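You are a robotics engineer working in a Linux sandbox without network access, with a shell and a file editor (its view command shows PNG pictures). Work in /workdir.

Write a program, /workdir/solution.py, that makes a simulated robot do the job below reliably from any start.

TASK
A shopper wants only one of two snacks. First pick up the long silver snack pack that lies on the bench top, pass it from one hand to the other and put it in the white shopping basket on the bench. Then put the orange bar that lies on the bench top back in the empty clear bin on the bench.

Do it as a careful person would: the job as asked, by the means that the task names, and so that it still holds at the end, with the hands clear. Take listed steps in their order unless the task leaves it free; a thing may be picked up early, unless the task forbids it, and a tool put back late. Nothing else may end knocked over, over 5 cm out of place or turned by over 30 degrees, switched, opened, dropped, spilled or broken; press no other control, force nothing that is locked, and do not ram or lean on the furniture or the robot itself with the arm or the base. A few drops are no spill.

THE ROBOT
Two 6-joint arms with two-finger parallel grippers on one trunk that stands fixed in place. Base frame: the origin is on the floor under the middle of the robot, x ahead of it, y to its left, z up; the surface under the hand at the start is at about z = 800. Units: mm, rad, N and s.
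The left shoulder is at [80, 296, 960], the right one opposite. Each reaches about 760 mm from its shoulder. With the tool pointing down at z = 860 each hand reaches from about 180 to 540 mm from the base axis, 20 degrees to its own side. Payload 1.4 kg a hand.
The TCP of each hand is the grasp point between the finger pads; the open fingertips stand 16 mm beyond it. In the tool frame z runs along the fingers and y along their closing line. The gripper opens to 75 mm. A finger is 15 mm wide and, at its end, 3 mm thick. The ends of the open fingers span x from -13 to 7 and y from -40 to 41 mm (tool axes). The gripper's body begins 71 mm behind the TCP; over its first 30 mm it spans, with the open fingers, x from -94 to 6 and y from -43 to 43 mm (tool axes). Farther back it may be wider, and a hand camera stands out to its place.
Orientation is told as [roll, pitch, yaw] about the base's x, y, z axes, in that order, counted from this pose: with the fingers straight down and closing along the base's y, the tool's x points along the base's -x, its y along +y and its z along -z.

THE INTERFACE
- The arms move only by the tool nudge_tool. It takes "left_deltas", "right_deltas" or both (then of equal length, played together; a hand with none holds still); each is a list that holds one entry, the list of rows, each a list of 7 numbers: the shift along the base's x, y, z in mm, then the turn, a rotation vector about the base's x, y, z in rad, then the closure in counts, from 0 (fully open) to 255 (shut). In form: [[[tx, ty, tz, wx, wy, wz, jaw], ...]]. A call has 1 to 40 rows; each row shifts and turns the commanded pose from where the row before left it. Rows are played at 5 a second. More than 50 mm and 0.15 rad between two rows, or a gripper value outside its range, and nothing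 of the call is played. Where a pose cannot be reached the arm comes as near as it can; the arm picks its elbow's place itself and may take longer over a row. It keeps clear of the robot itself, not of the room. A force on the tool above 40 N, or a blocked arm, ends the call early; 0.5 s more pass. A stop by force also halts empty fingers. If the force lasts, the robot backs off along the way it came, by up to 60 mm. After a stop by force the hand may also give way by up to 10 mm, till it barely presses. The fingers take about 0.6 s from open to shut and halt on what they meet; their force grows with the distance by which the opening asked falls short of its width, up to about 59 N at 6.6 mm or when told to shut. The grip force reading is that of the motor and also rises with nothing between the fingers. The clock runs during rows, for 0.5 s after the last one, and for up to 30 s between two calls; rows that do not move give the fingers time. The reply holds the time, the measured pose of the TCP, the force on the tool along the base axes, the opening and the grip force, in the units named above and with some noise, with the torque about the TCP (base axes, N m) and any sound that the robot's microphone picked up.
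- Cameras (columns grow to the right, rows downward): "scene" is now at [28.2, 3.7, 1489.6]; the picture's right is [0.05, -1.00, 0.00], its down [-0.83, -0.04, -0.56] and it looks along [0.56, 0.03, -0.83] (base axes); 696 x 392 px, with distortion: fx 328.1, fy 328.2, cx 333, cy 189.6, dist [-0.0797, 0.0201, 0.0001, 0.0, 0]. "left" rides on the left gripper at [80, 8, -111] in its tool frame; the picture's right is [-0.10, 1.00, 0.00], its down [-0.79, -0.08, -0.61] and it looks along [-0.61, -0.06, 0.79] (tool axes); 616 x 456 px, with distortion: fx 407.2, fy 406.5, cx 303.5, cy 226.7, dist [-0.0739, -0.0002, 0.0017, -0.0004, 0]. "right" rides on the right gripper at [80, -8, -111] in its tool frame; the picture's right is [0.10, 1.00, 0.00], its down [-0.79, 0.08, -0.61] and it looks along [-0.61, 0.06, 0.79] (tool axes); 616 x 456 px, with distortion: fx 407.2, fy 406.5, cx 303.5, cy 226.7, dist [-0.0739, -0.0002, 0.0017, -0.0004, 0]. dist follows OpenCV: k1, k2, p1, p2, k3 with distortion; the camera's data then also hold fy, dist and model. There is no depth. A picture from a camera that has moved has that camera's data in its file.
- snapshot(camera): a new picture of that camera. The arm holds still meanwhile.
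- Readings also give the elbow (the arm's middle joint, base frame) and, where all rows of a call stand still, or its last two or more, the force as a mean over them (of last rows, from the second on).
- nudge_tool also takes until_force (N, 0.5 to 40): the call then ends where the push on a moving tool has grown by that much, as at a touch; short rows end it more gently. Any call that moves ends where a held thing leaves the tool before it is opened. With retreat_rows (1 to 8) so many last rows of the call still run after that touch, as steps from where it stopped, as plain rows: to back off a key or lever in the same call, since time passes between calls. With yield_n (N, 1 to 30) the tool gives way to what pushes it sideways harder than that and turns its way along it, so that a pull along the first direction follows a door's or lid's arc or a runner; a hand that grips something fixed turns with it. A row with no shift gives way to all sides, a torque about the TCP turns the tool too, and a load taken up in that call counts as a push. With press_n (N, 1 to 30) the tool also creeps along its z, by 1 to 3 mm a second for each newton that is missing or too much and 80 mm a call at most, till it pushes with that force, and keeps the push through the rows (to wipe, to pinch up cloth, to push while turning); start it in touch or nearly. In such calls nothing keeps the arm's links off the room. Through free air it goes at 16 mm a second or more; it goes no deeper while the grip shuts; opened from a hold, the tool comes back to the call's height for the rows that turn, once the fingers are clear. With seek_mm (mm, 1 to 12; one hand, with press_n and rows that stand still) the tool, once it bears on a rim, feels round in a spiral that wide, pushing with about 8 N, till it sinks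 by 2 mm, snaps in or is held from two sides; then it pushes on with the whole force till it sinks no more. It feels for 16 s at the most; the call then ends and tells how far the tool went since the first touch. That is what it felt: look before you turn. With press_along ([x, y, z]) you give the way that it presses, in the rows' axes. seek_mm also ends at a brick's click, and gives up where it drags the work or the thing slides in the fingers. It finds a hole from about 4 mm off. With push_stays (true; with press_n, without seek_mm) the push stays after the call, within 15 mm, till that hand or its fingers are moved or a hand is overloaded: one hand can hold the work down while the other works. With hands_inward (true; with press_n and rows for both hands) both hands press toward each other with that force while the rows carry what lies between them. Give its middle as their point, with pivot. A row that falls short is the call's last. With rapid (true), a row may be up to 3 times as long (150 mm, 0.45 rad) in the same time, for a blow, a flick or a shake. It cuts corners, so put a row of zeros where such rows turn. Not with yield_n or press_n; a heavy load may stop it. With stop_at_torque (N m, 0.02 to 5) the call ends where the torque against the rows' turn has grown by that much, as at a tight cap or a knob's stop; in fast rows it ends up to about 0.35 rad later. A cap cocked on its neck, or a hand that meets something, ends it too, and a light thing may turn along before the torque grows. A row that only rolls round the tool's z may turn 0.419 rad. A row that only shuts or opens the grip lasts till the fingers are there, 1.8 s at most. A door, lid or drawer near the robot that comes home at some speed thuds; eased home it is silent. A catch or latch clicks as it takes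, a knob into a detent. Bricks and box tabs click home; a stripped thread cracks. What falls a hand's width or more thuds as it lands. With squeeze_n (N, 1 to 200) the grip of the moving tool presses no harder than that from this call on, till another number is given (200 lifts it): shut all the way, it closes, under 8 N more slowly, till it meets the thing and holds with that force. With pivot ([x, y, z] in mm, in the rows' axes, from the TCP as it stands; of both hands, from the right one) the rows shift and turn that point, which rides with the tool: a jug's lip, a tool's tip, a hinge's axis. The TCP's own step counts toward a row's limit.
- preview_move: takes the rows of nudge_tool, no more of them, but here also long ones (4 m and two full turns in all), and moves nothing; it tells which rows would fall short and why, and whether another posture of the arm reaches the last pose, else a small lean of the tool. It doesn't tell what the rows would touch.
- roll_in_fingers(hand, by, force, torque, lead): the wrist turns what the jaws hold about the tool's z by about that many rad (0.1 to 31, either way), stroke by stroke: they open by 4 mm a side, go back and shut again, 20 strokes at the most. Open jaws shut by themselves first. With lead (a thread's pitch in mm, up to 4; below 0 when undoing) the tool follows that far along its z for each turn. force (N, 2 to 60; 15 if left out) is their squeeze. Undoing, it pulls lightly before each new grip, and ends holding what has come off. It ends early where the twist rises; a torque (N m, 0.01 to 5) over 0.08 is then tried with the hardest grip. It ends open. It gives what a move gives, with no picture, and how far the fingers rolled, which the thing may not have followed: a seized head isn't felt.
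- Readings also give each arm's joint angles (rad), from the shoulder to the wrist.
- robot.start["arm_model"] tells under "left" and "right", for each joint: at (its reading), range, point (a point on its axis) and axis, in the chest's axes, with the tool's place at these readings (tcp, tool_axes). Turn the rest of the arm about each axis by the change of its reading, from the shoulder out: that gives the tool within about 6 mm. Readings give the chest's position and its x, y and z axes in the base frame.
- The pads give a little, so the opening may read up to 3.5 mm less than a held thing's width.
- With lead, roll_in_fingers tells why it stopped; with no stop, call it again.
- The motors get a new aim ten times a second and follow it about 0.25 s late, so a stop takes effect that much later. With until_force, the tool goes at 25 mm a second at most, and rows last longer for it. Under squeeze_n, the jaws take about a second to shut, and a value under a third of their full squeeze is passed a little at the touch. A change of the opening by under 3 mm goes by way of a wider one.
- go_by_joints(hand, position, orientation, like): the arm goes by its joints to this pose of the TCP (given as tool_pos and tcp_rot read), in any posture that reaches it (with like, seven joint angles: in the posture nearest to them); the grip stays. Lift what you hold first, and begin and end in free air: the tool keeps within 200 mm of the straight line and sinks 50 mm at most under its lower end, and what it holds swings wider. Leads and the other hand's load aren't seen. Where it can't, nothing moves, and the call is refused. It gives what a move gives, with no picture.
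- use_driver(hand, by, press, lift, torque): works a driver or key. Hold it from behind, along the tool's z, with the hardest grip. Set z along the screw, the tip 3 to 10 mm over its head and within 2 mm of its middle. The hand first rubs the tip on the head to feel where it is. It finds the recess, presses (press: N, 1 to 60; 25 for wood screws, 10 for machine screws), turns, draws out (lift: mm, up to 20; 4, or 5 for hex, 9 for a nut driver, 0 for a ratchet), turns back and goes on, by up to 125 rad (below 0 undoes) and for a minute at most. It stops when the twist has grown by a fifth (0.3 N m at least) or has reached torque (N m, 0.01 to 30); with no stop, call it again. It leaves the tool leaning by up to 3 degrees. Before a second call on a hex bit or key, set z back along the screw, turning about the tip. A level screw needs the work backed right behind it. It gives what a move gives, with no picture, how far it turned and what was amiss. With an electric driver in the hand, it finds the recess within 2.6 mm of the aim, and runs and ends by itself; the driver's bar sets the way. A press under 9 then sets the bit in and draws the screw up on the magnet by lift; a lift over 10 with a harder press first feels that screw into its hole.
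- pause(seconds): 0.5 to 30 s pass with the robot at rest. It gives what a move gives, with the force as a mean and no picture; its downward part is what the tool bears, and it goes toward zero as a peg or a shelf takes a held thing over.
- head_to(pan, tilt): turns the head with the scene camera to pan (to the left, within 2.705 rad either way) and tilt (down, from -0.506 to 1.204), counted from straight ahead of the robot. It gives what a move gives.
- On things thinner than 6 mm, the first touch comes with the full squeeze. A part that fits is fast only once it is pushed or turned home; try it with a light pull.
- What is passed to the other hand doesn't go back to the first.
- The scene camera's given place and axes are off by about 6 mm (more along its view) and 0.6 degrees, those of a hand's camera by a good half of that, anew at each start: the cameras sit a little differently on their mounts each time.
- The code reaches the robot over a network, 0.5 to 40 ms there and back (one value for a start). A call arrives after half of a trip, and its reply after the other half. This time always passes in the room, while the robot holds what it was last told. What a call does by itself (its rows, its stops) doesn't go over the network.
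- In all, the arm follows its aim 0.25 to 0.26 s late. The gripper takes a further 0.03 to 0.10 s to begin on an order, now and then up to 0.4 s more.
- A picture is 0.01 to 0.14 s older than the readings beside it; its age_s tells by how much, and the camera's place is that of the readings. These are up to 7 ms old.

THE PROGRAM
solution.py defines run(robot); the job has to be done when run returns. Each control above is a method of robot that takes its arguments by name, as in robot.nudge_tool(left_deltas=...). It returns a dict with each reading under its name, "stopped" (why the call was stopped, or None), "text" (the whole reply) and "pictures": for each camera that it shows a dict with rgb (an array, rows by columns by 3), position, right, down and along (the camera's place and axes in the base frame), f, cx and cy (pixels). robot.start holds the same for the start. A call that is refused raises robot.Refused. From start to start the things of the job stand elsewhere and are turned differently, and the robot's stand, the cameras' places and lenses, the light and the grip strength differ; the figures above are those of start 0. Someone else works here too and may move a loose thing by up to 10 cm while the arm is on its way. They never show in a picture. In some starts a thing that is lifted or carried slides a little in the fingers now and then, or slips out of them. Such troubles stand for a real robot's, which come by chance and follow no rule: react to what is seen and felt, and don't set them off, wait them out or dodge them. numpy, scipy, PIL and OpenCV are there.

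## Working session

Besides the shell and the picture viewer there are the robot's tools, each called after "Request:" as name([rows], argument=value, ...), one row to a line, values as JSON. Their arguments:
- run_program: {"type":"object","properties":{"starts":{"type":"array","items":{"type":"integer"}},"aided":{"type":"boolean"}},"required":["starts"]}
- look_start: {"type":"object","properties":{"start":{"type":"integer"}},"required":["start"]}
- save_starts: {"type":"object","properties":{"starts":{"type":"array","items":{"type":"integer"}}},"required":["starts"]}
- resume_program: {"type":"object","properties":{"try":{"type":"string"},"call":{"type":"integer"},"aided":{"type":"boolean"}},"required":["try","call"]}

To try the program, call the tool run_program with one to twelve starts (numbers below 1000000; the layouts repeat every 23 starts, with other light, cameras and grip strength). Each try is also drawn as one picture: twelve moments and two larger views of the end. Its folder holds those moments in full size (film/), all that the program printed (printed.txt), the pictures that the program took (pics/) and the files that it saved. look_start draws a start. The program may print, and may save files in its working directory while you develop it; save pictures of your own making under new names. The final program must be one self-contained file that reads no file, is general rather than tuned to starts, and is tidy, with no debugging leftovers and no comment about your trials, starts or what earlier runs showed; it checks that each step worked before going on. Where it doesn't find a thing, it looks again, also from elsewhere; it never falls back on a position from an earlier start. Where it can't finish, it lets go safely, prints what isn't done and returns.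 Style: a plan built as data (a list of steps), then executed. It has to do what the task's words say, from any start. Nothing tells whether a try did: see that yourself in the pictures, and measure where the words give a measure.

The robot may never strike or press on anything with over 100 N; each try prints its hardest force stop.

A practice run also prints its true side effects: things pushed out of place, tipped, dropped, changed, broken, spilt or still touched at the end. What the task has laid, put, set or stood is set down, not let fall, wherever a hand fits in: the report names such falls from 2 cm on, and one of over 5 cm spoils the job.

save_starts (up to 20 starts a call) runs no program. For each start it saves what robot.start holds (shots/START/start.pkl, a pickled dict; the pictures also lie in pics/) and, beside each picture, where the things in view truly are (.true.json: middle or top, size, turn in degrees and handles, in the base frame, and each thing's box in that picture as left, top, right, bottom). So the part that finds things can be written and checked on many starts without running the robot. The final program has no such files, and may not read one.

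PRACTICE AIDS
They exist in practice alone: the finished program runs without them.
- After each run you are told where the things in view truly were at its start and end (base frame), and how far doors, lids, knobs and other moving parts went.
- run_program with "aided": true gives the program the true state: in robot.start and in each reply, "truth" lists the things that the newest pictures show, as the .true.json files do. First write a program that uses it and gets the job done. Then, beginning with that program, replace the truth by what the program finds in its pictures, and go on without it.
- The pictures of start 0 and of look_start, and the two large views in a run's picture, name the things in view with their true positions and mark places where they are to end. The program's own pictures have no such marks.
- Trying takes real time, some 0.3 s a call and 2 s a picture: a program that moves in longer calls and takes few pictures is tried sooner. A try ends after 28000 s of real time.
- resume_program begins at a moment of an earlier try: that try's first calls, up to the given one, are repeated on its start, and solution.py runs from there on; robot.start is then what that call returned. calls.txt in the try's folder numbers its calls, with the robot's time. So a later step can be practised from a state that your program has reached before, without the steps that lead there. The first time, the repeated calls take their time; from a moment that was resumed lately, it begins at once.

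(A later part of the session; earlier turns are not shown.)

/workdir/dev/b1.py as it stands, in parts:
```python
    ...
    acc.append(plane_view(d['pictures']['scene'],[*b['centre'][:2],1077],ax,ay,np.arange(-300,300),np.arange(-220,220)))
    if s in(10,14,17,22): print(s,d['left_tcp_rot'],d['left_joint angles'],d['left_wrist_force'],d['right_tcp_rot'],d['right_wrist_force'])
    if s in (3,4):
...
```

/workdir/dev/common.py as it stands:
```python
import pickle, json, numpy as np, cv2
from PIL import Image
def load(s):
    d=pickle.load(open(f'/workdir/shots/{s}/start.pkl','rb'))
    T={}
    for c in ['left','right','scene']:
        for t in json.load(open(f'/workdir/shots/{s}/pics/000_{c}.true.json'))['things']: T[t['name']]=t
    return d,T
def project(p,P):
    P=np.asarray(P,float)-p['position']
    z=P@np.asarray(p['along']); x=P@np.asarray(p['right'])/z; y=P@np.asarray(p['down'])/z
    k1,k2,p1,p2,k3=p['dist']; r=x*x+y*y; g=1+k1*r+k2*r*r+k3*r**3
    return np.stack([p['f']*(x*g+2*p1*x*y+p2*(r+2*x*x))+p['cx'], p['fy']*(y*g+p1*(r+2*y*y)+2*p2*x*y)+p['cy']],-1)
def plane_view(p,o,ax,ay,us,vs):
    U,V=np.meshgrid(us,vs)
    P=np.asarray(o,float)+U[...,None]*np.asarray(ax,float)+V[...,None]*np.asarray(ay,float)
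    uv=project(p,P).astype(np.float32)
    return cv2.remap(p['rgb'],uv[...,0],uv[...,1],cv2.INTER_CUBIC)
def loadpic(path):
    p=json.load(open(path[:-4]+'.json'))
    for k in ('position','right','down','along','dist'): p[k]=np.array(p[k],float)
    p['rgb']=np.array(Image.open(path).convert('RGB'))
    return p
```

View /workdir/dev/o.png

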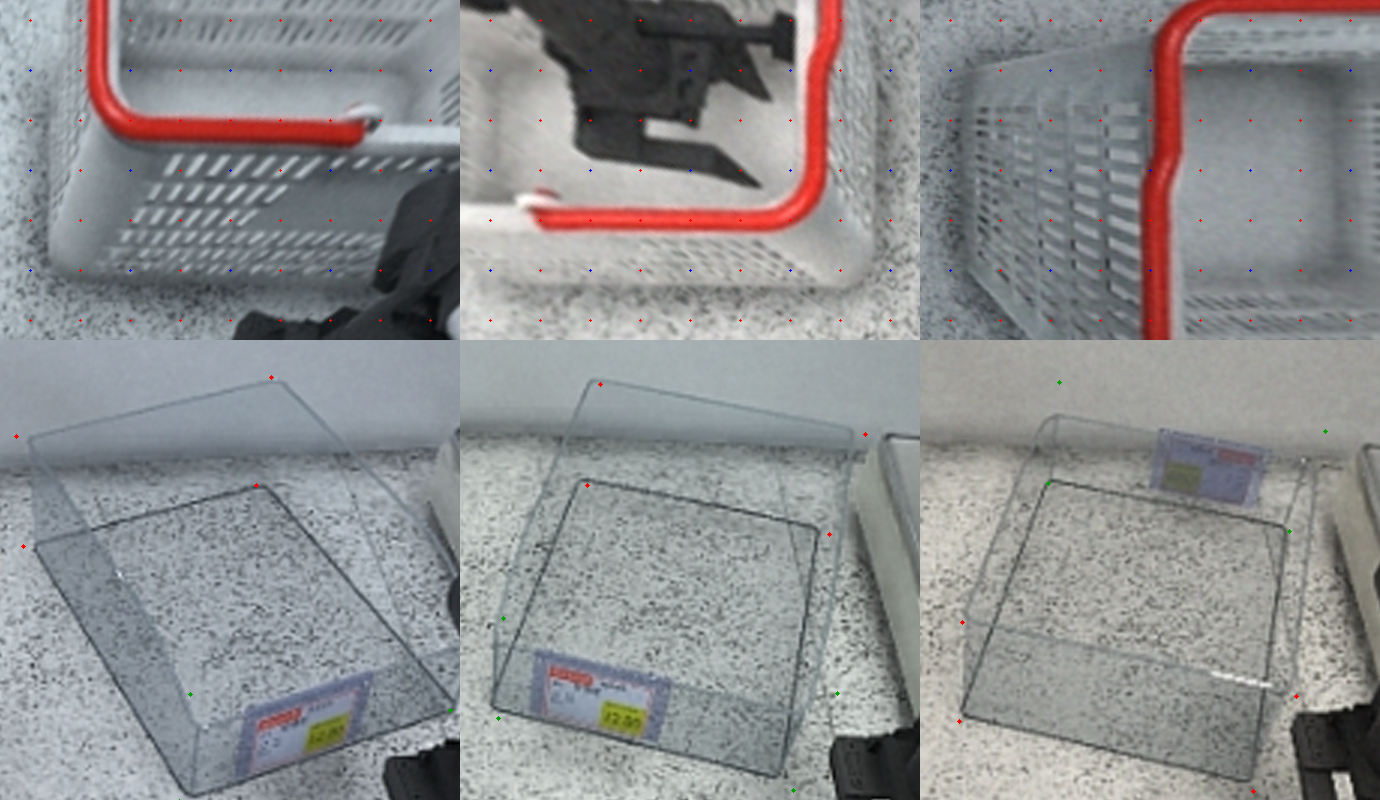

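```bash
cd /workdir/dev && cat > k1.py <<'E'
from common import *
from scipy.spatial.transform import Rotation as Ro
np.set_printoptions(precision=3,suppress=True)
for s in (0,10):
  d,T=load(s)
  for side in('left','right'):
    m=d['arm_model'][side]; R=np.eye(3); t=np.zeros(3); q=[0,0,0,np.pi/2,0,np.pi/2,0]
    out=[]
    for i in (0,1,3,4,5,6):
        a=np.array(m['axis'][i]); p=np.array(m['point'][i])
        out.append((R@p+t,R@a))
        r=Ro.from_rotvec(a/np.linalg.norm(a)*(q[i]-m['at'][i])).as_matrix()
        t=t+R@(p-r@p); R=R@r
    print(side,*[f'{p.round(1)}{a.round(3)}' for p,a in out]); print(R@m['tcp']+t,(R@np.array(m['tool_axes']).T).T.round(3).tolist())
E
python3 k1.py
```

```text
left [ 60.  300.  -40.9][ 0.  0. -1.] [ 80. 300.   0.][0. 1. 0.] [ 80. 300. 264.][ 0.  1. -0.] [325.  300.  323.9][0. 1. 0.] [398.9 300.  363.5][ 0. -0.  1.] [434.3 300.  324. ][-1.  0.  0.]
[565.278 300.03  280.015] [[-0.0, 0.0, -1.0], [0.0, 1.0, -0.0], [1.0, -0.0, -0.0]]
right [  60.  -300.   -40.9][0. 0. 1.] [  80. -300.    0.][-0.  1.  0.] [  80.  -300.   263.9][-0.  1. -0.] [ 325.  -300.   323.9][-0.  1. -0.] [ 399.  -300.1  363.5][-0. -0. -1.] [ 434.3 -300.   323.9][ 1.  0. -0.]
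[ 565.291 -299.955  279.935] [[0.0, 0.0, -1.0], [-0.0, 1.0, 0.0], [1.0, 0.0, -0.0]]
left [ 60.  300.  -40.9][ 0.  0. -1.] [ 80. 300.   0.][-0.  1.  0.] [ 80. 300. 264.][-0.  1.  0.] [324.9 300.  324. ][-0.  1.  0.] [398.9 300.1 363.6][0. 0. 1.] [434.2 300.  324.1][-1. -0. -0.]
[565.238 299.977 280.128] [[0.0, 0.0, -1.0], [-0.0, 1.0, -0.0], [1.0, 0.0, 0.0]]
right [  60.  -300.   -40.9][0. 0. 1.] [  80. -300.    0.][-0.  1.  0.] [  80. -300.  264.][-0.  1.  0.] [ 325.  -299.9  324. ][-0.  1.  0.] [ 399.  -300.   363.5][ 0.  0. -1.] [ 434.3 -299.9  324. ][1. 0. 0.]
[ 565.348 -299.937  279.968] [[0.0, -0.0, -1.0], [-0.0, 1.0, 0.0], [1.0, 0.0, 0.0]]
```

```bash
cd /workdir/dev && cat > kin.py <<'E'
import numpy as np
from scipy.spatial.transform import Rotation

SIDES = {"left": 1.0, "right": -1.0}
LOW = np.array([-1.9, -1.3, 0.50, -1.47, -1.40, -2.0])
HIGH = np.array([1.9, 2.0, 2.90, 1.47, 1.40, 2.0])
FLANGE = np.array([[0.0, 0, 1], [0, 1, 0], [-1, 0, 0]])
DOWN = np.diag([-1.0, 1, -1])
WRIST = np.array([-44.0, 0, -166.3])


def turn(axis, angle):
    angle = np.asarray(angle, float)
    m = np.zeros(angle.shape + (3, 3))
    j, k = (axis + 1) % 3, (axis + 2) % 3
    m[..., axis, axis] = 1
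    m[..., j, j] = m[..., k, k] = np.cos(angle)
    m[..., k, j] = np.sin(angle)
    m[..., j, k] = -np.sin(angle)
    return m


def root(side):
    return np.array([60.0, 300 * SIDES[side], 960])


def links(side, q):
    q = np.asarray(q, float)
    r = turn(2, q[..., 0])
    p = root(side) + r @ [20.0, 0, 0]
    r = r @ turn(1, q[..., 1])
    out = [(p, r)]
    p = p + r @ [0, 0, 264.0]
    r = r @ turn(1, q[..., 2] - np.pi / 2)
    out.append((p, r))
    p = p + r @ [245.0, 0, 60]
    r = r @ turn(1, q[..., 3])
    out.append((p, r))
    p = p + r @ [74.0, 0, 0]
    r = r @ turn(2, q[..., 4]) @ turn(0, q[..., 5]) @ FLANGE
    out.append((p - r @ WRIST, r))
    return out


def fk(side, q):
    return links(side, q)[-1]


def ik(side, p, r):
    c = p + r @ WRIST - root(side)
    yaw = np.arctan2(c[..., 1], c[..., 0])
    m = turn(2, -yaw) @ r @ FLANGE.T
    pitch = np.arctan2(-m[..., 2, 0], m[..., 0, 0])
    swing = np.arcsin(np.clip(m[..., 1, 0], -1, 1))
    roll = np.arctan2(-m[..., 1, 2], m[..., 1, 1])
    x = np.hypot(c[..., 0], c[..., 1]) - 20 - 74 * np.cos(pitch)
    z = c[..., 2] + 74 * np.sin(pitch)
    a, b = 264.0, np.hypot(245, 60)
    bend = np.arccos(np.clip((x * x + z * z - a * a - b * b) / (2 * a * b), -1, 1))
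    lift = np.arctan2(x, z) - np.arctan2(b * np.sin(bend), a + b * np.cos(bend))
    elbow = bend + np.arctan2(60, 245)
    return np.stack([yaw, lift, elbow, pitch - lift - elbow + np.pi / 2, swing, roll], -1)


def joints(side, reading):
    j, s = reading[side + "_joint angles"], SIDES[side]
    return np.array([-s * j[0], j[1], j[3], j[4], s * (j[5] - np.pi / 2), -s * j[6]])


def beads(a, b, n):
    return np.linspace(np.array(a, float), np.array(b, float), n)


def hand_beads(gap):
    h = gap / 2
    out = [beads([-44, 0, -185, 32], [-44, 0, -115, 32], 4), beads([5, 0, -120, 12], [55, 0, -120, 12], 3),
           [[84, 0, -118, 24], [-85, 0, -108, 18]]]
    for s in (-1, 1):
        out += [beads([-3, s * (h + 1), 8, 8], [-7, s * (h + 4), -60, 13], 5),
                beads([-20, s * (h + 2), -12, 9], [-78, s * (h + 4), -66, 14], 4),
                beads([-8, s * 32, -85, 15], [-80, s * 32, -85, 15], 4), [[-44, s * (h + 10), -74, 16]]]
    return np.vstack(out)


ARM_BEADS = [beads([0, 0, 60, 38], [0, 0, 264, 42], 6), beads([0, 0, 60, 40], [245, 0, 60, 33], 11),
             np.array([[0, 0, 0, 38], [35, 0, 30, 30], [74, 0, 66, 38.0]])]


def body(side, q, hand):
    sets = ARM_BEADS + [hand]
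    pts = [p[..., None, :] + b[:, :3] @ np.swapaxes(r, -1, -2) for (p, r), b in zip(links(side, q), sets)]
    return np.concatenate(pts, -2), np.concatenate([b[:, 3] for b in sets])


class Tub:
    def __init__(self, x, y, yaw, floor, top, corner, heights, lip, z=800.0):
        self.at, self.yaw = np.array([x, y, z], float), yaw
        self.floor, self.top, self.corner, self.heights, self.lip = np.array(floor, float), np.array(top, float), corner, heights, lip

    def local(self, p):
        return (p - self.at) @ turn(2, self.yaw)

    def outside(self, l, share):
        half = self.floor + (self.top - self.floor) * np.asarray(share)[..., None]
        e = np.abs(l[..., :2]) - half + self.corner
        return np.hypot(np.maximum(e[..., 0], 0), np.maximum(e[..., 1], 0)) + np.minimum(np.maximum(e[..., 0], e[..., 1]), 0) - self.corner

    def distance(self, p):
        l = self.local(p)
        h = np.interp(l[..., 0], [-self.top[0], self.top[0]], self.heights)
        wall = np.hypot(self.outside(l, np.clip(l[..., 2] / h, 0, 1)), np.maximum(l[..., 2] - h, 0)) - 2
        if not self.lip:
            return wall
        return np.minimum(wall, np.hypot(self.outside(l, 1.0) - self.lip, l[..., 2] - h) - self.lip)


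def basket(x, y, yaw):
    return Tub(x, y, yaw, (182, 113), (232, 151), 30, (270, 270), 14)


def clear_bin(x, y, yaw):
    return Tub(x, y, yaw, (174, 128), (178, 132), 5, (85, 124), 0)
E
cat > f1.py <<'E'
from common import *
from kin import *
import sys
np.set_printoptions(precision=2,suppress=True)
def de(cost,lo,hi,n=150,it=120,seed=0):
    g=np.random.default_rng(seed); X=g.uniform(lo,hi,(n*10,len(lo))); c=cost(X); i=np.argsort(c)[:n]; X,c=X[i],c[i]
    for _ in range(it):
        a,b=g.integers(n,size=(2,n)); best=np.argsort(c)[g.integers(n//6,size=n)]; F=g.uniform(.4,.9,(n,1))
        Y=np.clip(X+F*(X[best]-X)+F*(X[a]-X[b]),lo,hi); d=cost(Y); k=d<c; X[k]=Y[k]; c[k]=d[k]
    return X[c.argmin()],c.min()
if __name__=='__main__':
  hand=hand_beads(35)
  for s in range(23):
    d,T=load(s); b=T['bench shopping basket']; B=basket(*b['centre'][:2],np.radians(b['yaw']))
    o=f"{s:2d} {b['centre'][:2]} {b['yaw']:5.0f}"
    for mode in('low','centre'):
        def ev(X):
            q=X[:,:6]; P,r=body('left',q,hand); cl=np.minimum(B.distance(P)-r,P[...,2]-795-r).min(1)
            p,R=fk('left',q); R=R@turn(1,X[:,6])
            C=np.array([[x,y,z] for x in(-24,24) for y in(-8,8) for z in(-28,55,138)])
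            Q=p[:,None]+C@R.transpose(0,2,1); l=B.local(Q); ins=-B.outside(l,np.clip(l[...,2]/270,0,1)).max(1)
            return cl,ins,Q[...,2].min(1)-805,Q[...,2].mean(1)-813
        def cost(X):
            cl,ins,lo,ce=ev(X)
            return 20*np.maximum(12-cl,0)+10*np.maximum(10-ins,0)+10*np.maximum(-lo,0)+(lo+.1*ce if mode=='low' else ce)
        x,c=de(cost,np.r_[LOW,-1.7],np.r_[HIGH,1.7])
        o+=f' | {mode} {np.array(ev(x[None])).ravel()[2:].round()} {x}'
    print(o,flush=True)
E
time python3 f1.py
```

```text
 0 [598.0, 367.0]   132 | low [ 0. 28.] [ 0.13  0.9   1.06  0.83 -0.08  1.05  1.68] | centre [ 0. 17.] [ 0.34  0.94  1.06  1.03 -0.02 -1.8   1.53]
 1 [774.0, 279.0]    34 | low [ 0. 76.] [-0.12  1.08  0.54  0.67 -0.37  0.41  0.89] | centre [ 0. 75.] [-0.04  1.1   0.51  0.67  0.3  -0.25  0.9 ]
 2 [704.0, 382.0]   -84 | low [ 0. 72.] [ 0.07  1.1   0.5   0.8  -0.36  0.94  0.7 ] | centre [ 0. 70.] [ 0.08  1.1   0.5   0.81 -0.28  0.97  0.66]
 3 [726.0, 315.0]     0 | low [-0. 65.] [-0.07  0.88  0.97  0.61 -0.15  1.38  0.38] | centre [ 0. 42.] [-0.02  0.98  0.81  1.2  -0.27  1.55  1.51]
 4 [732.0, 163.0]  -179 | low [ 0. 64.] [-0.3   1.05  0.61  0.91 -0.18  1.06  1.26] | centre [ 0. 51.] [-0.28  1.03  0.68  1.1  -0.3   1.25  1.5 ]
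 5 [698.0, 272.0]   150 | low [ 0. 50.] [ 0.07  0.93  0.88  0.94  0.43 -0.97  1.7 ] | centre [ 0. 41.] [ 0.1   0.98  0.81  1.08  0.31 -0.99  1.66]
 6 [750.0, 271.0]   -15 | low [ 0. 65.] [-0.05  0.94  0.84  0.72 -0.24  1.5   0.31] | centre [ 0. 63.] [-0.05  0.94  0.86  0.82 -0.46  1.96  0.21]
 7 [752.0, 233.0]    69 | low [ 43. 121.] [-0.3   1.1   0.5   0.49  0.5  -0.48  0.94] | centre [ 45. 120.] [-0.29  1.1   0.5   0.49  0.48 -0.48  1.1 ]
 8 [742.0, 296.0]   -28 | low [ 0. 63.] [ 0.03  0.96  0.84  0.74 -0.39  1.74  0.31] | centre [ 0. 55.] [ 0.13  1.07  0.58  1.03  0.26 -0.89  1.53]
 9 [619.0, 293.0]   -73 | low [ 0. 38.] [-0.02  0.94  0.89  1.11 -0.36  1.07  1.7 ] | centre [ 0. 31.] [ 0.07  0.89  1.02  1.12 -0.25  1.15 -1.12]
10 [614.0, 266.0]   168 | low [ 0. 59.] [-0.17  0.74  1.22  0.71 -0.04  1.52  0.94] | centre [ 0. 17.] [-0.13  0.98  0.98  1.03  0.02  0.79  1.67]
11 [729.0, 196.0]   180 | low [ 0. 65.] [-0.22  0.9   0.92  0.7  -0.11  1.5   0.12] | centre [ 0. 47.] [-0.22  1.05  0.64  1.22 -0.34  1.35  1.55]
12 [754.0, 287.0]    15 | low [-0. 65.] [-0.04  0.98  0.74  0.83  0.3  -1.65  0.24] | centre [ 0. 64.] [-0.07  0.98  0.78  0.8  -0.24  1.76  0.11]
13 [625.0, 235.0]    70 | low [ 0. 41.] [-0.23  0.95  0.87  1.12 -0.4   1.23  1.7 ] | centre [ 0. 34.] [-0.32  0.94  0.91  1.28 -0.27  1.53  1.62]
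14 [676.0, 280.0]    19 | low [ 0. 54.] [-0.09  0.84  1.12  0.41 -0.    0.02 -0.29] | centre [ 0. 24.] [-0.03  0.92  1.03  1.14  0.2  -1.61  1.68]
15 [728.0, 248.0]   -53 | low [ 0. 68.] [-0.06  1.08  0.54  0.89 -0.13  1.33  0.15] | centre [ 1. 50.] [ 0.01  0.99  0.76  1.11  0.23 -1.95  1.23]
16 [678.0, 304.0]  -108 | low [ 0. 55.] [-0.14  0.95  0.82  0.99 -0.17  1.67  1.13] | centre [ 0. 44.] [-0.17  1.    0.74  1.26 -0.24  1.68  1.45]
17 [515.0, 290.0]   169 | low [ 0. 34.] [ 0.02  0.59  1.54  0.66  0.   -0.13  1.7 ] | centre [ 0. 16.] [ 0.09  0.66  1.55  0.64 -0.12  0.37 -1.25]
18 [587.0, 374.0]  -102 | low [ 1. 38.] [ 0.02  0.9   0.98  0.91  0.19 -0.64  1.7 ] | centre [ 0. 16.] [-0.08  0.85  1.2   1.12 -0.12  1.84  1.69]
19 [789.0, 250.0]    65 | low [ 75. 152.] [-0.24  1.06  0.5   0.47  0.59 -0.59  1.02] | centre [ 77. 151.] [-0.23  1.06  0.5   0.46  0.56 -0.59  1.15]
20 [552.0, 238.0]    90 | low [-0. 32.] [-0.22  0.83  1.17  0.78 -0.11  0.89  1.7 ] | centre [ 0. 16.] [-0.13  0.92  1.08  1.12 -0.08  1.31 -1.48]
21 [682.0, 164.0]     1 | low [ 0. 55.] [-0.21  0.99  0.78  0.72 -0.12  0.04  1.7 ] | centre [ 0. 32.] [-0.19  0.92  0.97  1.26  0.21 -1.78  1.58]
22 [705.0, 308.0]   135 | low [ 0. 65.] [ 0.04  1.05  0.59  0.99 -0.2   1.13  1.2 ] | centre [ 0. 38.] [ 0.1   0.96  0.87  1.19  0.11 -2.    1.35]
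real	0m7.104s
user	0m7.100s
sys	0m0.188s
```

```bash
cd /workdir/dev && cat > core0.py <<'E'

def evolve(cost, lo, hi, n=100, rounds=100, seeds=None, enough=-np.inf):
    g = np.random.default_rng(0)
    x = g.uniform(lo, hi, (n * 5, len(lo)))
    if seeds is not None:
        x = np.vstack([x, seeds])
    c = cost(x)
    keep = np.argsort(c)[:n]
    x, c = x[keep], c[keep]
    for _ in range(rounds):
        a, b = g.integers(n, size=(2, n))
        best = np.argsort(c)[g.integers(n // 6, size=n)]
        y = np.clip(x + g.uniform(0.4, 0.9, (n, 1)) * (x[best] - x + x[a] - x[b]), lo, hi)
        d = cost(y)
        x[d < c], c[d < c] = y[d < c], d[d < c]
    return x[c.argmin()], c.min()

def rv(m): return Rotation.from_matrix(m).as_rotvec()

class Rig:
    def __init__(s, robot):
        s.robot=robot; s.r=robot.start
        s.cmd={k:s.pose(k) for k in SIDES}; s.jaw={k:(0 if s.r[k+'_finger_gap']>70 else 255) for k in SIDES}
        s.T={}; s.note(s.r)
    def note(s,r):
        for t in r.get('truth',[]): s.T[t['name']]=t
    def pose(s,k):
        return np.array(s.r[k+'_tool_pos']), Rotation.from_euler('xyz',s.r[k+'_tcp_rot']).as_matrix()@DOWN
    def play(s,k,poses,jaw=None,**o):
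        if jaw is not None: s.jaw[k]=jaw
        for i in range(0,len(poses),40):
            rows=[]
            for p,R in poses[i:i+40]:
                rows.append([*map(float,p-s.cmd[k][0]),*map(float,rv(R@s.cmd[k][1].T)),s.jaw[k]]); s.cmd[k]=(p,R)
            s.r=s.robot.nudge_tool(**{k+'_deltas':[rows]},**o); s.note(s.r)
            p,R=s.pose(k)
            ex=[l for l in s.r['text'].split('\n') if not l.startswith(('left_','right_','chest','head','time_s','left joints','right joints'))]
            print(s.r['time_s'],k,p,'err',(p-s.cmd[k][0]).round(1),rv(R@s.cmd[k][1].T).round(3),'F',s.r[k+'_wrist_force'],'gap',s.r[k+'_finger_gap'],s.r[k+'_finger_force'],s.r['stopped'],ex)
            if s.r['stopped']: s.cmd[k]=(p,R); return False
        return True
    def line(s,k,p,R=None,step=25,**o):
        p0,R0=s.cmd[k]; R=R0 if R is None else R; w=rv(R@R0.T); p=np.array(p,float)
        n=int(max(np.linalg.norm(p-p0)/step,np.linalg.norm(w)/.12))+1
        return s.play(k,[(p0+(p-p0)*t,Rotation.from_rotvec(w*t).as_matrix()@R0) for t in np.arange(1,n+1)/n],**o)
    def via(s,k,qs,step=25,**o):
        a=ik(k,*s.cmd[k]); poses=[]
        for b in qs:
            P,R=fk(k,np.linspace(a,b,21))
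            n=int(20*max(np.linalg.norm(np.diff(P,axis=0),axis=1).max()/step,np.linalg.norm(rv(R[1:]@R[:-1].transpose(0,2,1)),axis=1).max()/.12,abs(b-a).max()/20/.12))+1
            poses+=list(zip(*fk(k,np.linspace(a,b,n+1)[1:]))); a=b
        return s.play(k,poses,**o)
    def grip(s,k,jaw,n=5,**o): return s.play(k,[s.cmd[k]]*n,jaw,**o)
    def snap(s,c):
        r=s.robot.snapshot(camera=c); s.note(r); return r['pictures'][c]

def route(a,b,clear,want=25):
    ts=np.linspace(0,1,14)[1:,None]
    def path(X):
        W=np.concatenate([np.tile(a,(len(X),1,1)),X.reshape(len(X),-1,6),np.tile(b,(len(X),1,1))],1)
        return W,(W[:,:-1,None]+(W[:,1:]-W[:,:-1])[:,:,None]*ts)
    def cost(X):
        W,Q=path(X); L=np.linalg.norm(np.diff(W,axis=1),axis=2); c=clear(Q)
        return (L**2).sum(1)+((np.maximum(want-c,0)**2).mean(2)*(L+.1)).sum(1)*.1+5*np.maximum(8-c,0).max((1,2))
    g=np.random.default_rng(1)
    seeds=np.clip(np.linspace(a,b,5)[1:-1]+g.normal(0,.25,(100,1,6))+g.normal(0,.1,(100,3,6)),LOW,HIGH).reshape(100,-1)
    x,c=evolve(cost,np.tile(LOW,3),np.tile(HIGH,3),n=50,rounds=60,seeds=seeds)
    print('route',c,clear(path(x[None])[1]).min())
    return list(x.reshape(-1,6))+[b]
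E
cat > e2.py <<'E'

def run(robot):
    np.set_printoptions(precision=2,suppress=True,linewidth=200)
    g=Rig(robot); g.r=robot.head_to(pan=.15,tilt=.9); g.snap('scene')
    pk=lambda tag:(g.snap('scene'),print('   PACK',tag,g.T['dried fish pack']))
    c=np.array(g.T['dried fish pack']['centre']); b=g.T['bench shopping basket']; B=basket(*b['centre'][:2],np.radians(b['yaw']))
    R=turn(1,-.35)@DOWN; p=c+[-35,0,8]
    g.line('right',g.cmd['right'][0]+[0,0,40]); g.line('right',p+[0,0,90],R); g.snap('right')
    g.line('right',p+[0,0,35]); g.snap('right')
    g.line('right',p,step=10); g.snap('right')
    g.grip('right',255,squeeze_n=20); g.snap('right'); pk('gripped')
    g.line('right',p+[0,0,100]); g.snap('right'); pk('lifted')
    Z=turn(2,np.radians(115)); pr=np.array([420,-100,980.]); u=Z[:,0]
    g.line('right',pr,Z@R); g.snap('right'); pk('turned'); print('expect',g.pose('right')[0]+35*u)
    RL=np.stack([np.cross([0,0,-1],-u),[0,0,-1],-u],1); pl=pr+u*(35+83-32)
    print(ik('left',pl,RL),ik('left',pl+70*u,RL),ik('right',pr,Z@R))
    g.via('left',[ik('left',pl+70*u,RL)]); g.snap('left'); g.snap('right')
    g.line('left',pl,step=12); g.snap('left'); g.snap('right'); pk('around')
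    g.grip('left',255,squeeze_n=20); g.snap('left'); pk('both')
    g.grip('right',0); g.line('right',pr+[0,0,60]-40*u); g.snap('left'); pk('passed')
    g.line('right',[350,-300,950],DOWN)
    hand=hand_beads(35)
    load=np.array([[x,0,z,12] for x in(-13,13) for z in np.linspace(-20,122,7)])
    def ev(q):
        P,r=body('left',q,hand); cl=np.minimum(B.distance(P)-r,P[...,2]-795-r).min(1)
        p,R=fk('left',q)
        C=np.array([[x,y,z] for x in(-24,24) for y in(-8,8) for z in(-32,51,134)])
        Q=p[:,None]+C@R.transpose(0,2,1); l=B.local(Q); ins=-B.outside(l,np.clip(l[...,2]/270,0,1)).max(1)
        return cl,ins,Q[...,2].min(1)-805,Q[...,2].mean(1)-813
    def cost(X):
        cl,ins,lo,ce=ev(X)
        return 20*np.maximum(20-cl,0)+10*np.maximum(20-ins,0)+10*np.maximum(-lo,0)+ce
    q,_=evolve(cost,LOW,HIGH); print(q,ev(q[None]))
    hb=np.vstack([hand,load])
    def clear(Q):
        P,r=body('left',Q,hb); return np.minimum(B.distance(P)-r,P[...,2]-780-r).min(-1)
    a=ik('left',*g.cmd['left']); way=route(a,q,clear)
    g.via('left',way[:-1]); g.snap('left'); pk('above')
    g.via('left',way[-1:],step=12); g.snap('left'); pk('down')
    g.grip('left',100); g.snap('left'); pk('open')
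    g.via('left',way[-2:-4:-1]); g.snap('left'); pk('end')
E
cat kin.py core0.py e2.py > ../solution.py
```

```text
(no output)
```

Request:
run_program(starts=[3], aided=true)

```text
start 3: the program ran to its end; ended at 56 s after 45 calls; force stops 0; side effects: none; picture: runs/005_start3/film.png
truly, at the start (base frame, mm): dried fish pack middle [360.0, 0.0, 810.0], turned -90.0 degrees; bench shopping basket middle [726.0, 315.0, 935.0], turned 0.0 degrees; crisp bar middle [360.0, -220.0, 814.0], turned -90.0 degrees; rose cake bin middle [688.0, -169.0, 862.0], turned -92.0 degrees; calculator middle [350.0, -500.0, 810.0], turned -90.0 degrees; bags key middle [592.0, -468.0, 880.0], slid to -0.0 (shut 0.0, open 3.0); left basket handle middle [517.0, 316.0, 1077.0], turned to -0.0 degrees (shut 0.0, open 120.0); crackers key middle [592.0, -517.0, 880.0], slid to -0.0 (shut 0.0, open 3.0); second bench drawer middle [490.0, 204.0, 564.0], slid to 0.0 (shut 0.0, open 455.0); price scale middle [761.0, -590.0, 992.0], turned -90.0 degrees
truly, at the end (base frame, mm): dried fish pack middle [694.0, 295.0, 814.0], turned 83.0 degrees; bench shopping basket middle [726.0, 315.0, 935.0], turned 0.0 degrees; crisp bar middle [360.0, -220.0, 814.0], turned -90.0 degrees; rose cake bin middle [688.0, -169.0, 862.0], turned -92.0 degrees; calculator middle [350.0, -500.0, 810.0], turned -90.0 degrees; left basket handle middle [517.0, 316.0, 1077.0], turned to -0.0 degrees (shut 0.0, open 120.0); bars key middle [592.0, -418.0, 880.0], slid to -0.0 (shut 0.0, open 3.0); bags key middle [592.0, -468.0, 880.0], slid to -0.0 (shut 0.0, open 3.0); right basket handle middle [935.0, 314.0, 1077.0], turned to -0.0 degrees (shut 0.0, open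 120.0)
truly, parts that move: bags key slides from 0 (shut) to 3 (open) mm: -0 at the start, -0 to -0 on the way, -0 at the end; left basket handle turns from 0 (shut) to 120 (open) degrees: -0 at the start, -0 to -0 on the way, -0 at the end; crackers key slides from 0 (shut) to 3 (open) mm: -0 at the start, -0 to -0 on the way, -0 at the end; second bench drawer slides from 0 (shut) to 455 (open) mm: 0 at the start, 0 to 0 on the way, 0 at the end; bars key slides from 0 (shut) to 3 (open) mm: -0 at the start, -0 to -0 on the way, -0 at the end; right basket handle turns from 0 (shut) to 120 (open) degrees: -0 at the start, -0 to -0 on the way, -0 at the end
 0.1] [ 0.01 -0.01  0.01] F [-1.8, 0.8, 4.7] gap 75.0 0.0 None []
23.4 left [381.1 -21.3 983. ] err [-2.6  0.8  3. ] [ 0.   -0.02 -0.  ] F [-2.9, 2.2, 2.1] gap 75.0 0.0 None []
   PACK around {'name': 'dried fish pack', 'centre': [406.0, -58.0, 968.0], 'size': [49.0, 20.0, 166.0], 'yaw': 24.0, 'tilt': 91, 'foot_top_z': [956.0, 981.0]}
28.8 left [381.3 -21.9 979.8] err [-2.4  0.2 -0.2] [ 0.01 -0.02 -0.  ] F [-0.8, 0.5, 0.4] gap 20.2 16.1 None []
   PACK both {'name': 'dried fish pack', 'centre': [404.0, -58.0, 971.0], 'size': [49.0, 20.0, 166.0], 'yaw': 26.0, 'tilt': 87, 'foot_top_z': [956.0, 987.0]}
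30.6 right [ 420.8 -100.3  978.4] err [ 0.8 -0.3 -1.6] [-0.   -0.   -0.01] F [-1.4, -0.5, -0.6] gap 75.0 0.0 None []
31.4 right [ 422.6 -106.9  989.3] err [-14.3  29.4 -50.7] [-0.   -0.01 -0.01] F [-7.4, -2.3, -3.4] gap 75.0 0.1 None ['right hand out of reach, approached as far as the arm can: row 1 (row 1: joint 4 at its end (1 is at the shoulder); short by 10.0 mm and 0.0 rad)']
   PACK passed {'name': 'dried fish pack', 'centre': [405.0, -58.0, 971.0], 'size': [49.0, 20.0, 166.0], 'yaw': 26.0, 'tilt': 88, 'foot_top_z': [957.0, 985.0]}
35.4 right [ 336.9 -268.1  898.6] err [-13.1  31.9 -51.4] [-0.    0.01  0.01] F [6.9, 0.2, 1.5] gap 75.0 0.1 None []
[ 0.1   0.87  0.96  0.75 -0.04 -1.5 ] (array([20.17]), array([87.1]), array([0.07]), array([66.62]))
route 2.387167314964993 20.16995748180245
41.9 left [ 639.9  239.6 1262.2] err [-2.4 -2.4 -1.1] [ 0.01 -0.   -0.01] F [-9.2, -0.3, -6.2] gap 19.5 16.7 None []
   PACK above {'name': 'dried fish pack', 'centre': [680.0, 227.0, 1251.0], 'size': [49.0, 20.0, 166.0], 'yaw': 73.0, 'tilt': 81, 'foot_top_z': [1227.0, 1275.0]}
49.0 left [659.8 306.3 925.5] err [-1.2 -3.8  2.8] [-0.   -0.   -0.01] F [1.5, -1.0, 0.5] gap 19.5 16.7 None []
   PACK down {'name': 'dried fish pack', 'centre': [680.0, 301.0, 888.0], 'size': [49.0, 20.0, 166.0], 'yaw': 88.0, 'tilt': 32, 'foot_top_z': [809.0, 967.0]}
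50.8 left [660.  306.3 925.2] err [-1.  -3.8  2.5] [-0.   -0.   -0.01] F [0.3, -0.6, 0.6] gap 45.6 0.2 None []
   PACK open {'name': 'dried fish pack', 'centre': [684.0, 299.0, 871.0], 'size': [49.0, 20.0, 166.0], 'yaw': 80.0, 'tilt': 37, 'foot_top_z': [799.0, 943.0]}
55.8 left [ 596.9   89.5 1226.4] err [ 5.   1.6 -5.7] [-0.    0.02  0.01] F [7.3, -1.3, 3.1] gap 45.6 0.1 None []
   PACK end {'name': 'dried fish pack', 'centre': [694.0, 295.0, 814.0], 'size': [49.0, 20.0, 166.0], 'yaw': 83.0, 'tilt': 90, 'foot_top_z': [804.0, 824.0]}
```

```bash
cd /workdir && head -18 runs/005_start3/printed.txt | cut -c1-200; cat > dev/mont.py <<'E'
import sys,glob,numpy as np,cv2
from PIL import Image
# usage: mont.py scale cols files...
k=float(sys.argv[1]); n=int(sys.argv[2]); fs=sys.argv[3:]
ims=[]
for f in fs:
    im=np.array(Image.open(f).convert('RGB')); im=cv2.resize(im,None,fx=k,fy=k,interpolation=cv2.INTER_AREA if k<1 else cv2.INTER_CUBIC)
    cv2.putText(im,'/'.join(f.split('/')[-3::2])[:-4],(2,12),0,.4,(255,0,0)); ims.append(im)
H=max(i.shape[0] for i in ims); W=max(i.shape[1] for i in ims)
ims=[np.pad(i,((0,H-i.shape[0]),(0,W-i.shape[1]),(0,0))) for i in ims]
while len(ims)%n: ims.append(ims[0]*0)
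Image.fromarray(np.vstack([np.hstack(ims[i:i+n]) for i in range(0,len(ims),n)])).save('/workdir/dev/o.png')
E
python3 dev/mont.py .55 4 $(ls runs/005_start3/pics/*.png | grep -v "scene\|000_")
```

```text
2.1 right [ 396.3 -301.2  918.1] err [-0.6 -0.1 -6.3] [-0.    0.02  0.  ] F [-1.5, 0.7, -2.5] gap 75.0 0.0 None []
5.2 right [323.4  -1.  908.9] err [-1.6 -1.   0.9] [-0.  0.  0.] F [-4.3, -6.4, -1.6] gap 75.0 0.0 None []
6.4 right [325.2   3.2 858.8] err [0.2 3.2 5.8] [ 0.01 -0.    0.  ] F [-0.7, -1.6, 1.9] gap 75.0 0.0 None []
7.8 right [326.1   3.1 824. ] err [1.1 3.1 6. ] [ 0.01 -0.    0.  ] F [0.5, -0.3, 2.1] gap 75.0 0.1 None []
10.9 right [324.7   0.9 820.5] err [-0.3  0.9  2.5] [ 0. -0.  0.] F [0.8, 0.8, 1.2] gap 50.2 16.3 None []
   PACK gripped {'name': 'dried fish pack', 'centre': [360.0, 3.0, 810.0], 'size': [49.0, 20.0, 166.0], 'yaw': -91.0, 'tilt': 90, 'foot_top_z': [800.0, 820.0]}
12.6 right [324.8  -0.5 909.3] err [-0.2 -0.5 -8.7] [-0.01  0.01  0.  ] F [-0.3, 0.7, -4.4] gap 50.1 16.9 None []
   PACK lifted {'name': 'dried fish pack', 'centre': [360.0, 2.0, 898.0], 'size': [49.0, 20.0, 166.0], 'yaw': -91.0, 'tilt': 91, 'foot_top_z': [886.0, 909.0]}
16.8 right [ 420.6 -100.4  978.6] err [ 0.6 -0.4 -1.4] [-0. -0. -0.] F [4.9, 2.8, 2.6] gap 50.1 16.1 None []
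   PACK turned {'name': 'dried fish pack', 'centre': [405.0, -57.0, 969.0], 'size': [49.0, 20.0, 166.0], 'yaw': 24.0, 'tilt': 91, 'foot_top_z': [956.0, 981.0]}
expect [405.81 -68.68 978.6 ]
[-0.48  0.44  2.43 -1.29 -0.65 -1.57] [-0.33  0.32  2.65 -1.4  -0.81 -1.57] [ 0.47  0.57  1.08  1.49  0.35 -1.54]
21.6 left [355.4  42.9 980.1] err [1.3 1.5 0.1] [ 0.01 -0.01  0.01] F [-1.8, 0.8, 4.7] gap 75.0 0.0 None []
23.4 left [381.1 -21.3 983. ] err [-2.6  0.8  3. ] [ 0.   -0.02 -0.  ] F [-2.9, 2.2, 2.1] gap 75.0 0.0 None []
   PACK around {'name': 'dried fish pack', 'centre': [406.0, -58.0, 968.0], 'size': [49.0, 20.0, 166.0], 'yaw': 24.0, 'tilt': 91, 'foot_top_z': [956.0, 981.0]}
28.8 left [381.3 -21.9 979.8] err [-2.4  0.2 -0.2] [ 0.01 -0.02 -0.  ] F [-0.8, 0.5, 0.4] gap 20.2 16.1 None []
   PACK both {'name': 'dried fish pack', 'centre': [404.0, -58.0, 971.0], 'size': [49.0, 20.0, 166.0], 'yaw': 26.0, 'tilt': 87, 'foot_top_z': [956.0, 987.0]}
30.6 right [ 420.8 -100.3  978.4] err [ 0.8 -0.3 -1.6] [-0.   -0.   -0.01] F [-1.4, -0.5, -0.6] gap 75.0 0.0 None []
```

View /workdir/dev/o.png

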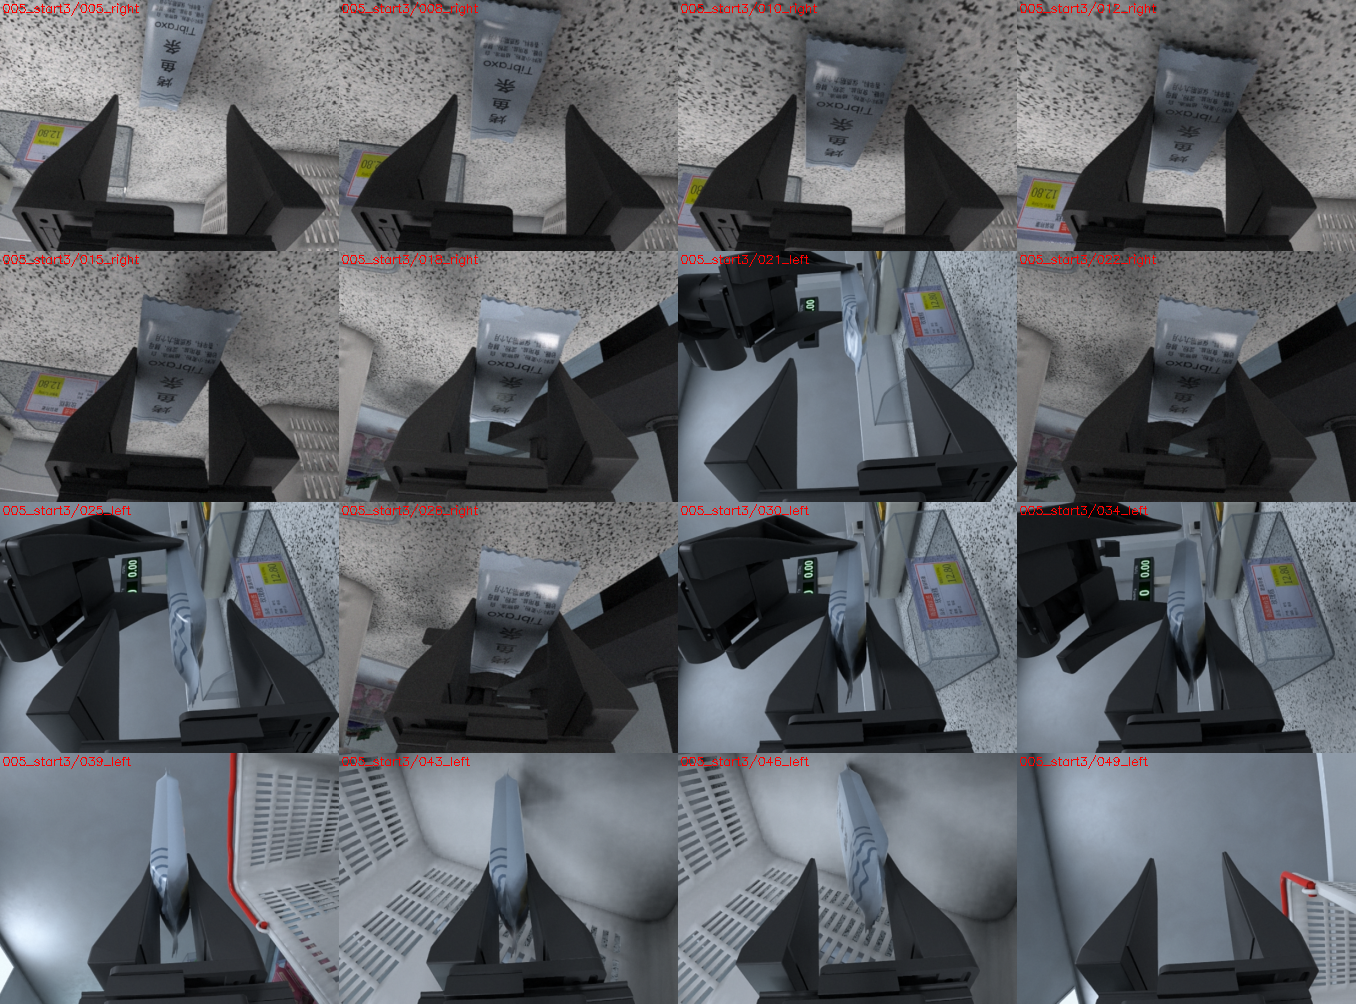

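```bash
cd /workdir/dev && sed -n 36,45p ../runs/005_start3/calls.txt; cat > e3.py <<'E'

def run(robot):
    np.set_printoptions(precision=2,suppress=True,linewidth=200)
    robot.start.update(robot.pause(seconds=.5))
    g=Rig(robot)
    pk=lambda tag:(g.snap('left'),print('   PACK',tag,g.T['dried fish pack']))
    g.line('left',g.cmd['left'][0]+[0,0,30]); pk('up')
    g.grip('left',0); pk('open')
    g.line('left',g.cmd['left'][0]+[-20,0,50]); pk('up')
E
cat kin.py core0.py e3.py > ../solution.py
```

```text
36 42.0 s snapshot
37 49.0 s nudge_tool
38 49.0 s snapshot
39 49.1 s snapshot
40 50.8 s nudge_tool
41 50.8 s snapshot
42 50.9 s snapshot
43 55.8 s nudge_tool
44 55.9 s snapshot
45 55.9 s snapshot
```

Request:
resume_program(try="005_start3", call=38, aided=true)

```text
start 3: the program ran to its end; ended at 55 s after 7 calls; force stops 0; side effects: fish stick was dropped, not set down; dried fish pack was let fall 10 cm into its place; picture: runs/006_start3/film.png
truly, at the start (base frame, mm): dried fish pack middle [360.0, 0.0, 810.0], turned -90.0 degrees; bench shopping basket middle [726.0, 315.0, 935.0], turned 0.0 degrees; crisp bar middle [360.0, -220.0, 814.0], turned -90.0 degrees; rose cake bin middle [688.0, -169.0, 862.0], turned -92.0 degrees; calculator middle [350.0, -500.0, 810.0], turned -90.0 degrees; bags key middle [592.0, -468.0, 880.0], slid to -0.0 (shut 0.0, open 3.0); left basket handle middle [517.0, 316.0, 1077.0], turned to -0.0 degrees (shut 0.0, open 120.0); crackers key middle [592.0, -517.0, 880.0], slid to -0.0 (shut 0.0, open 3.0); second bench drawer middle [490.0, 204.0, 564.0], slid to 0.0 (shut 0.0, open 455.0); price scale middle [761.0, -590.0, 992.0], turned -90.0 degrees
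truly, at the end (base frame, mm): dried fish pack middle [682.0, 288.0, 814.0], turned 84.0 degrees; bench shopping basket middle [726.0, 315.0, 935.0], turned 0.0 degrees; crisp bar middle [360.0, -220.0, 814.0], turned -90.0 degrees; rose cake bin middle [688.0, -169.0, 862.0], turned -92.0 degrees; left basket handle middle [517.0, 316.0, 1077.0], turned to -0.0 degrees (shut 0.0, open 120.0); calculator middle [350.0, -500.0, 810.0], turned -90.0 degrees; bars key middle [592.0, -418.0, 880.0], slid to -0.0 (shut 0.0, open 3.0); right basket handle middle [935.0, 314.0, 1077.0], turned to -0.0 degrees (shut 0.0, open 120.0); bags key middle [592.0, -468.0, 880.0], slid to -0.0 (shut 0.0, open 3.0)
truly, parts that move: bags key slides from 0 (shut) to 3 (open) mm: -0 at the start, -0 to -0 on the way, -0 at the end; left basket handle turns from 0 (shut) to 120 (open) degrees: -0 at the start, -0 to -0 on the way, -0 at the end; crackers key slides from 0 (shut) to 3 (open) mm: -0 at the start, -0 to -0 on the way, -0 at the end; second bench drawer slides from 0 (shut) to 455 (open) mm: 0 at the start, 0 to 0 on the way, 0 at the end; right basket handle turns from 0 (shut) to 120 (open) degrees: -0 at the start, -0 to -0 on the way, -0 at the end; bars key slides from 0 (shut) to 3 (open) mm: -0 at the start, -0 to -0 on the way, -0 at the end
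51.0 left [659.2 306.9 954.5] err [-0.7  0.4 -0.8] [-0.  0. -0.] F [-13.3, -2.0, -4.0] gap 19.5 17.2 None []
   PACK up {'name': 'dried fish pack', 'centre': [679.0, 302.0, 917.0], 'size': [49.0, 20.0, 166.0], 'yaw': 88.0, 'tilt': 32, 'foot_top_z': [838.0, 996.0]}
53.8 left [659.2 306.1 955. ] err [-0.7 -0.4 -0.3] [-0. -0. -0.] F [0.0, -0.3, 0.2] gap 74.7 0.1 None []
   PACK open {'name': 'dried fish pack', 'centre': [682.0, 288.0, 814.0], 'size': [49.0, 20.0, 166.0], 'yaw': 84.0, 'tilt': 90, 'foot_top_z': [804.0, 824.0]}
55.0 left [641.6 307.1 991.7] err [  1.7   0.6 -13.6] [ 0.    0.02 -0.  ] F [-5.9, -1.3, -4.3] gap 74.7 0.1 None []
   PACK up {'name': 'dried fish pack', 'centre': [682.0, 288.0, 814.0], 'size': [49.0, 20.0, 166.0], 'yaw': 84.0, 'tilt': 90, 'foot_top_z': [804.0, 824.0]}
```

```bash
cd /workdir/dev && cat > e4.py <<'E'

def run(robot):
    np.set_printoptions(precision=2,suppress=True,linewidth=200)
    g=Rig(robot); g.r=robot.head_to(pan=.25,tilt=.85); g.snap('scene')
    def bk(tag):
        g.snap('scene'); b=g.T['bench shopping basket']; print('   BASKET',tag,b['centre'],b['yaw'],b['tilt'],b['foot_top_z'])
    b=g.T['bench shopping basket']; B=basket(*b['centre'][:2],np.radians(b['yaw'])); bk('start')
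    d=root('left')-B.at; d[2]=0; d/=np.linalg.norm(d); Z=turn(2,B.yaw); l=d@Z
    k=int(np.argmax(abs(l[:2])/[243,160])); pt=l*[243,160][k]/abs(l[k]); pt[1-k]=np.clip(pt[1-k],*np.array([-1,1])*[105,185][k])
    if k==1 and 45<abs(pt[0])<135: pt[0]=np.sign(pt[0])*(45 if abs(pt[0])<90 else 135)
    n=Z[:,k]*np.sign(l[k]); P0=B.at+Z@pt+[0,0,262]; print(pt,n)
    hand=hand_beads(75); hb=hand[hand[:,2]<-50]
    def cost(q):
        p,R=fk('left',q); P,r=body('left',q,hb); cl=(B.distance(P)-r).min(1)
        return np.linalg.norm(p-P0,axis=1)+200*abs(R[:,:,1]@np.cross(n,[0,0,1]))+30*(1+R[:,2,2])+np.maximum(15-cl,0)
    q,c=evolve(cost,LOW,HIGH,rounds=200); print(q,c)
    p,R=fk('left',q)
    def clear(Q):
        P,r=body('left',Q,hand); return np.minimum(B.distance(P)-r,P[...,2]-790-r).min(-1)
    pre=np.clip(ik('left',p-55*R[:,2],R),LOW,HIGH); print(pre,fk('left',pre)[0])
    g.via('left',route(ik('left',*g.cmd['left']),pre,clear)); g.snap('left')
    g.via('left',[q],step=12); g.snap('left'); bk('around')
    g.grip('left',255,squeeze_n=20); g.snap('left'); bk('gripped')
    for i in range(1,4):
        q2=np.clip(ik('left',p+d*60*i,R),LOW,HIGH)
        g.line('left',p+d*60*i,step=10); bk('pulled')
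    g.snap('left')
    g.grip('left',0); bk('released'); g.grip('left',255); bk('regrip')
    for i in (2,1,0):
        g.line('left',p+d*60*i,step=10); bk('pushed')
    g.grip('left',0); g.via('left',[pre]); bk('end')
E
cat kin.py core0.py e4.py > ../solution.py
```

```text
(no output)
```

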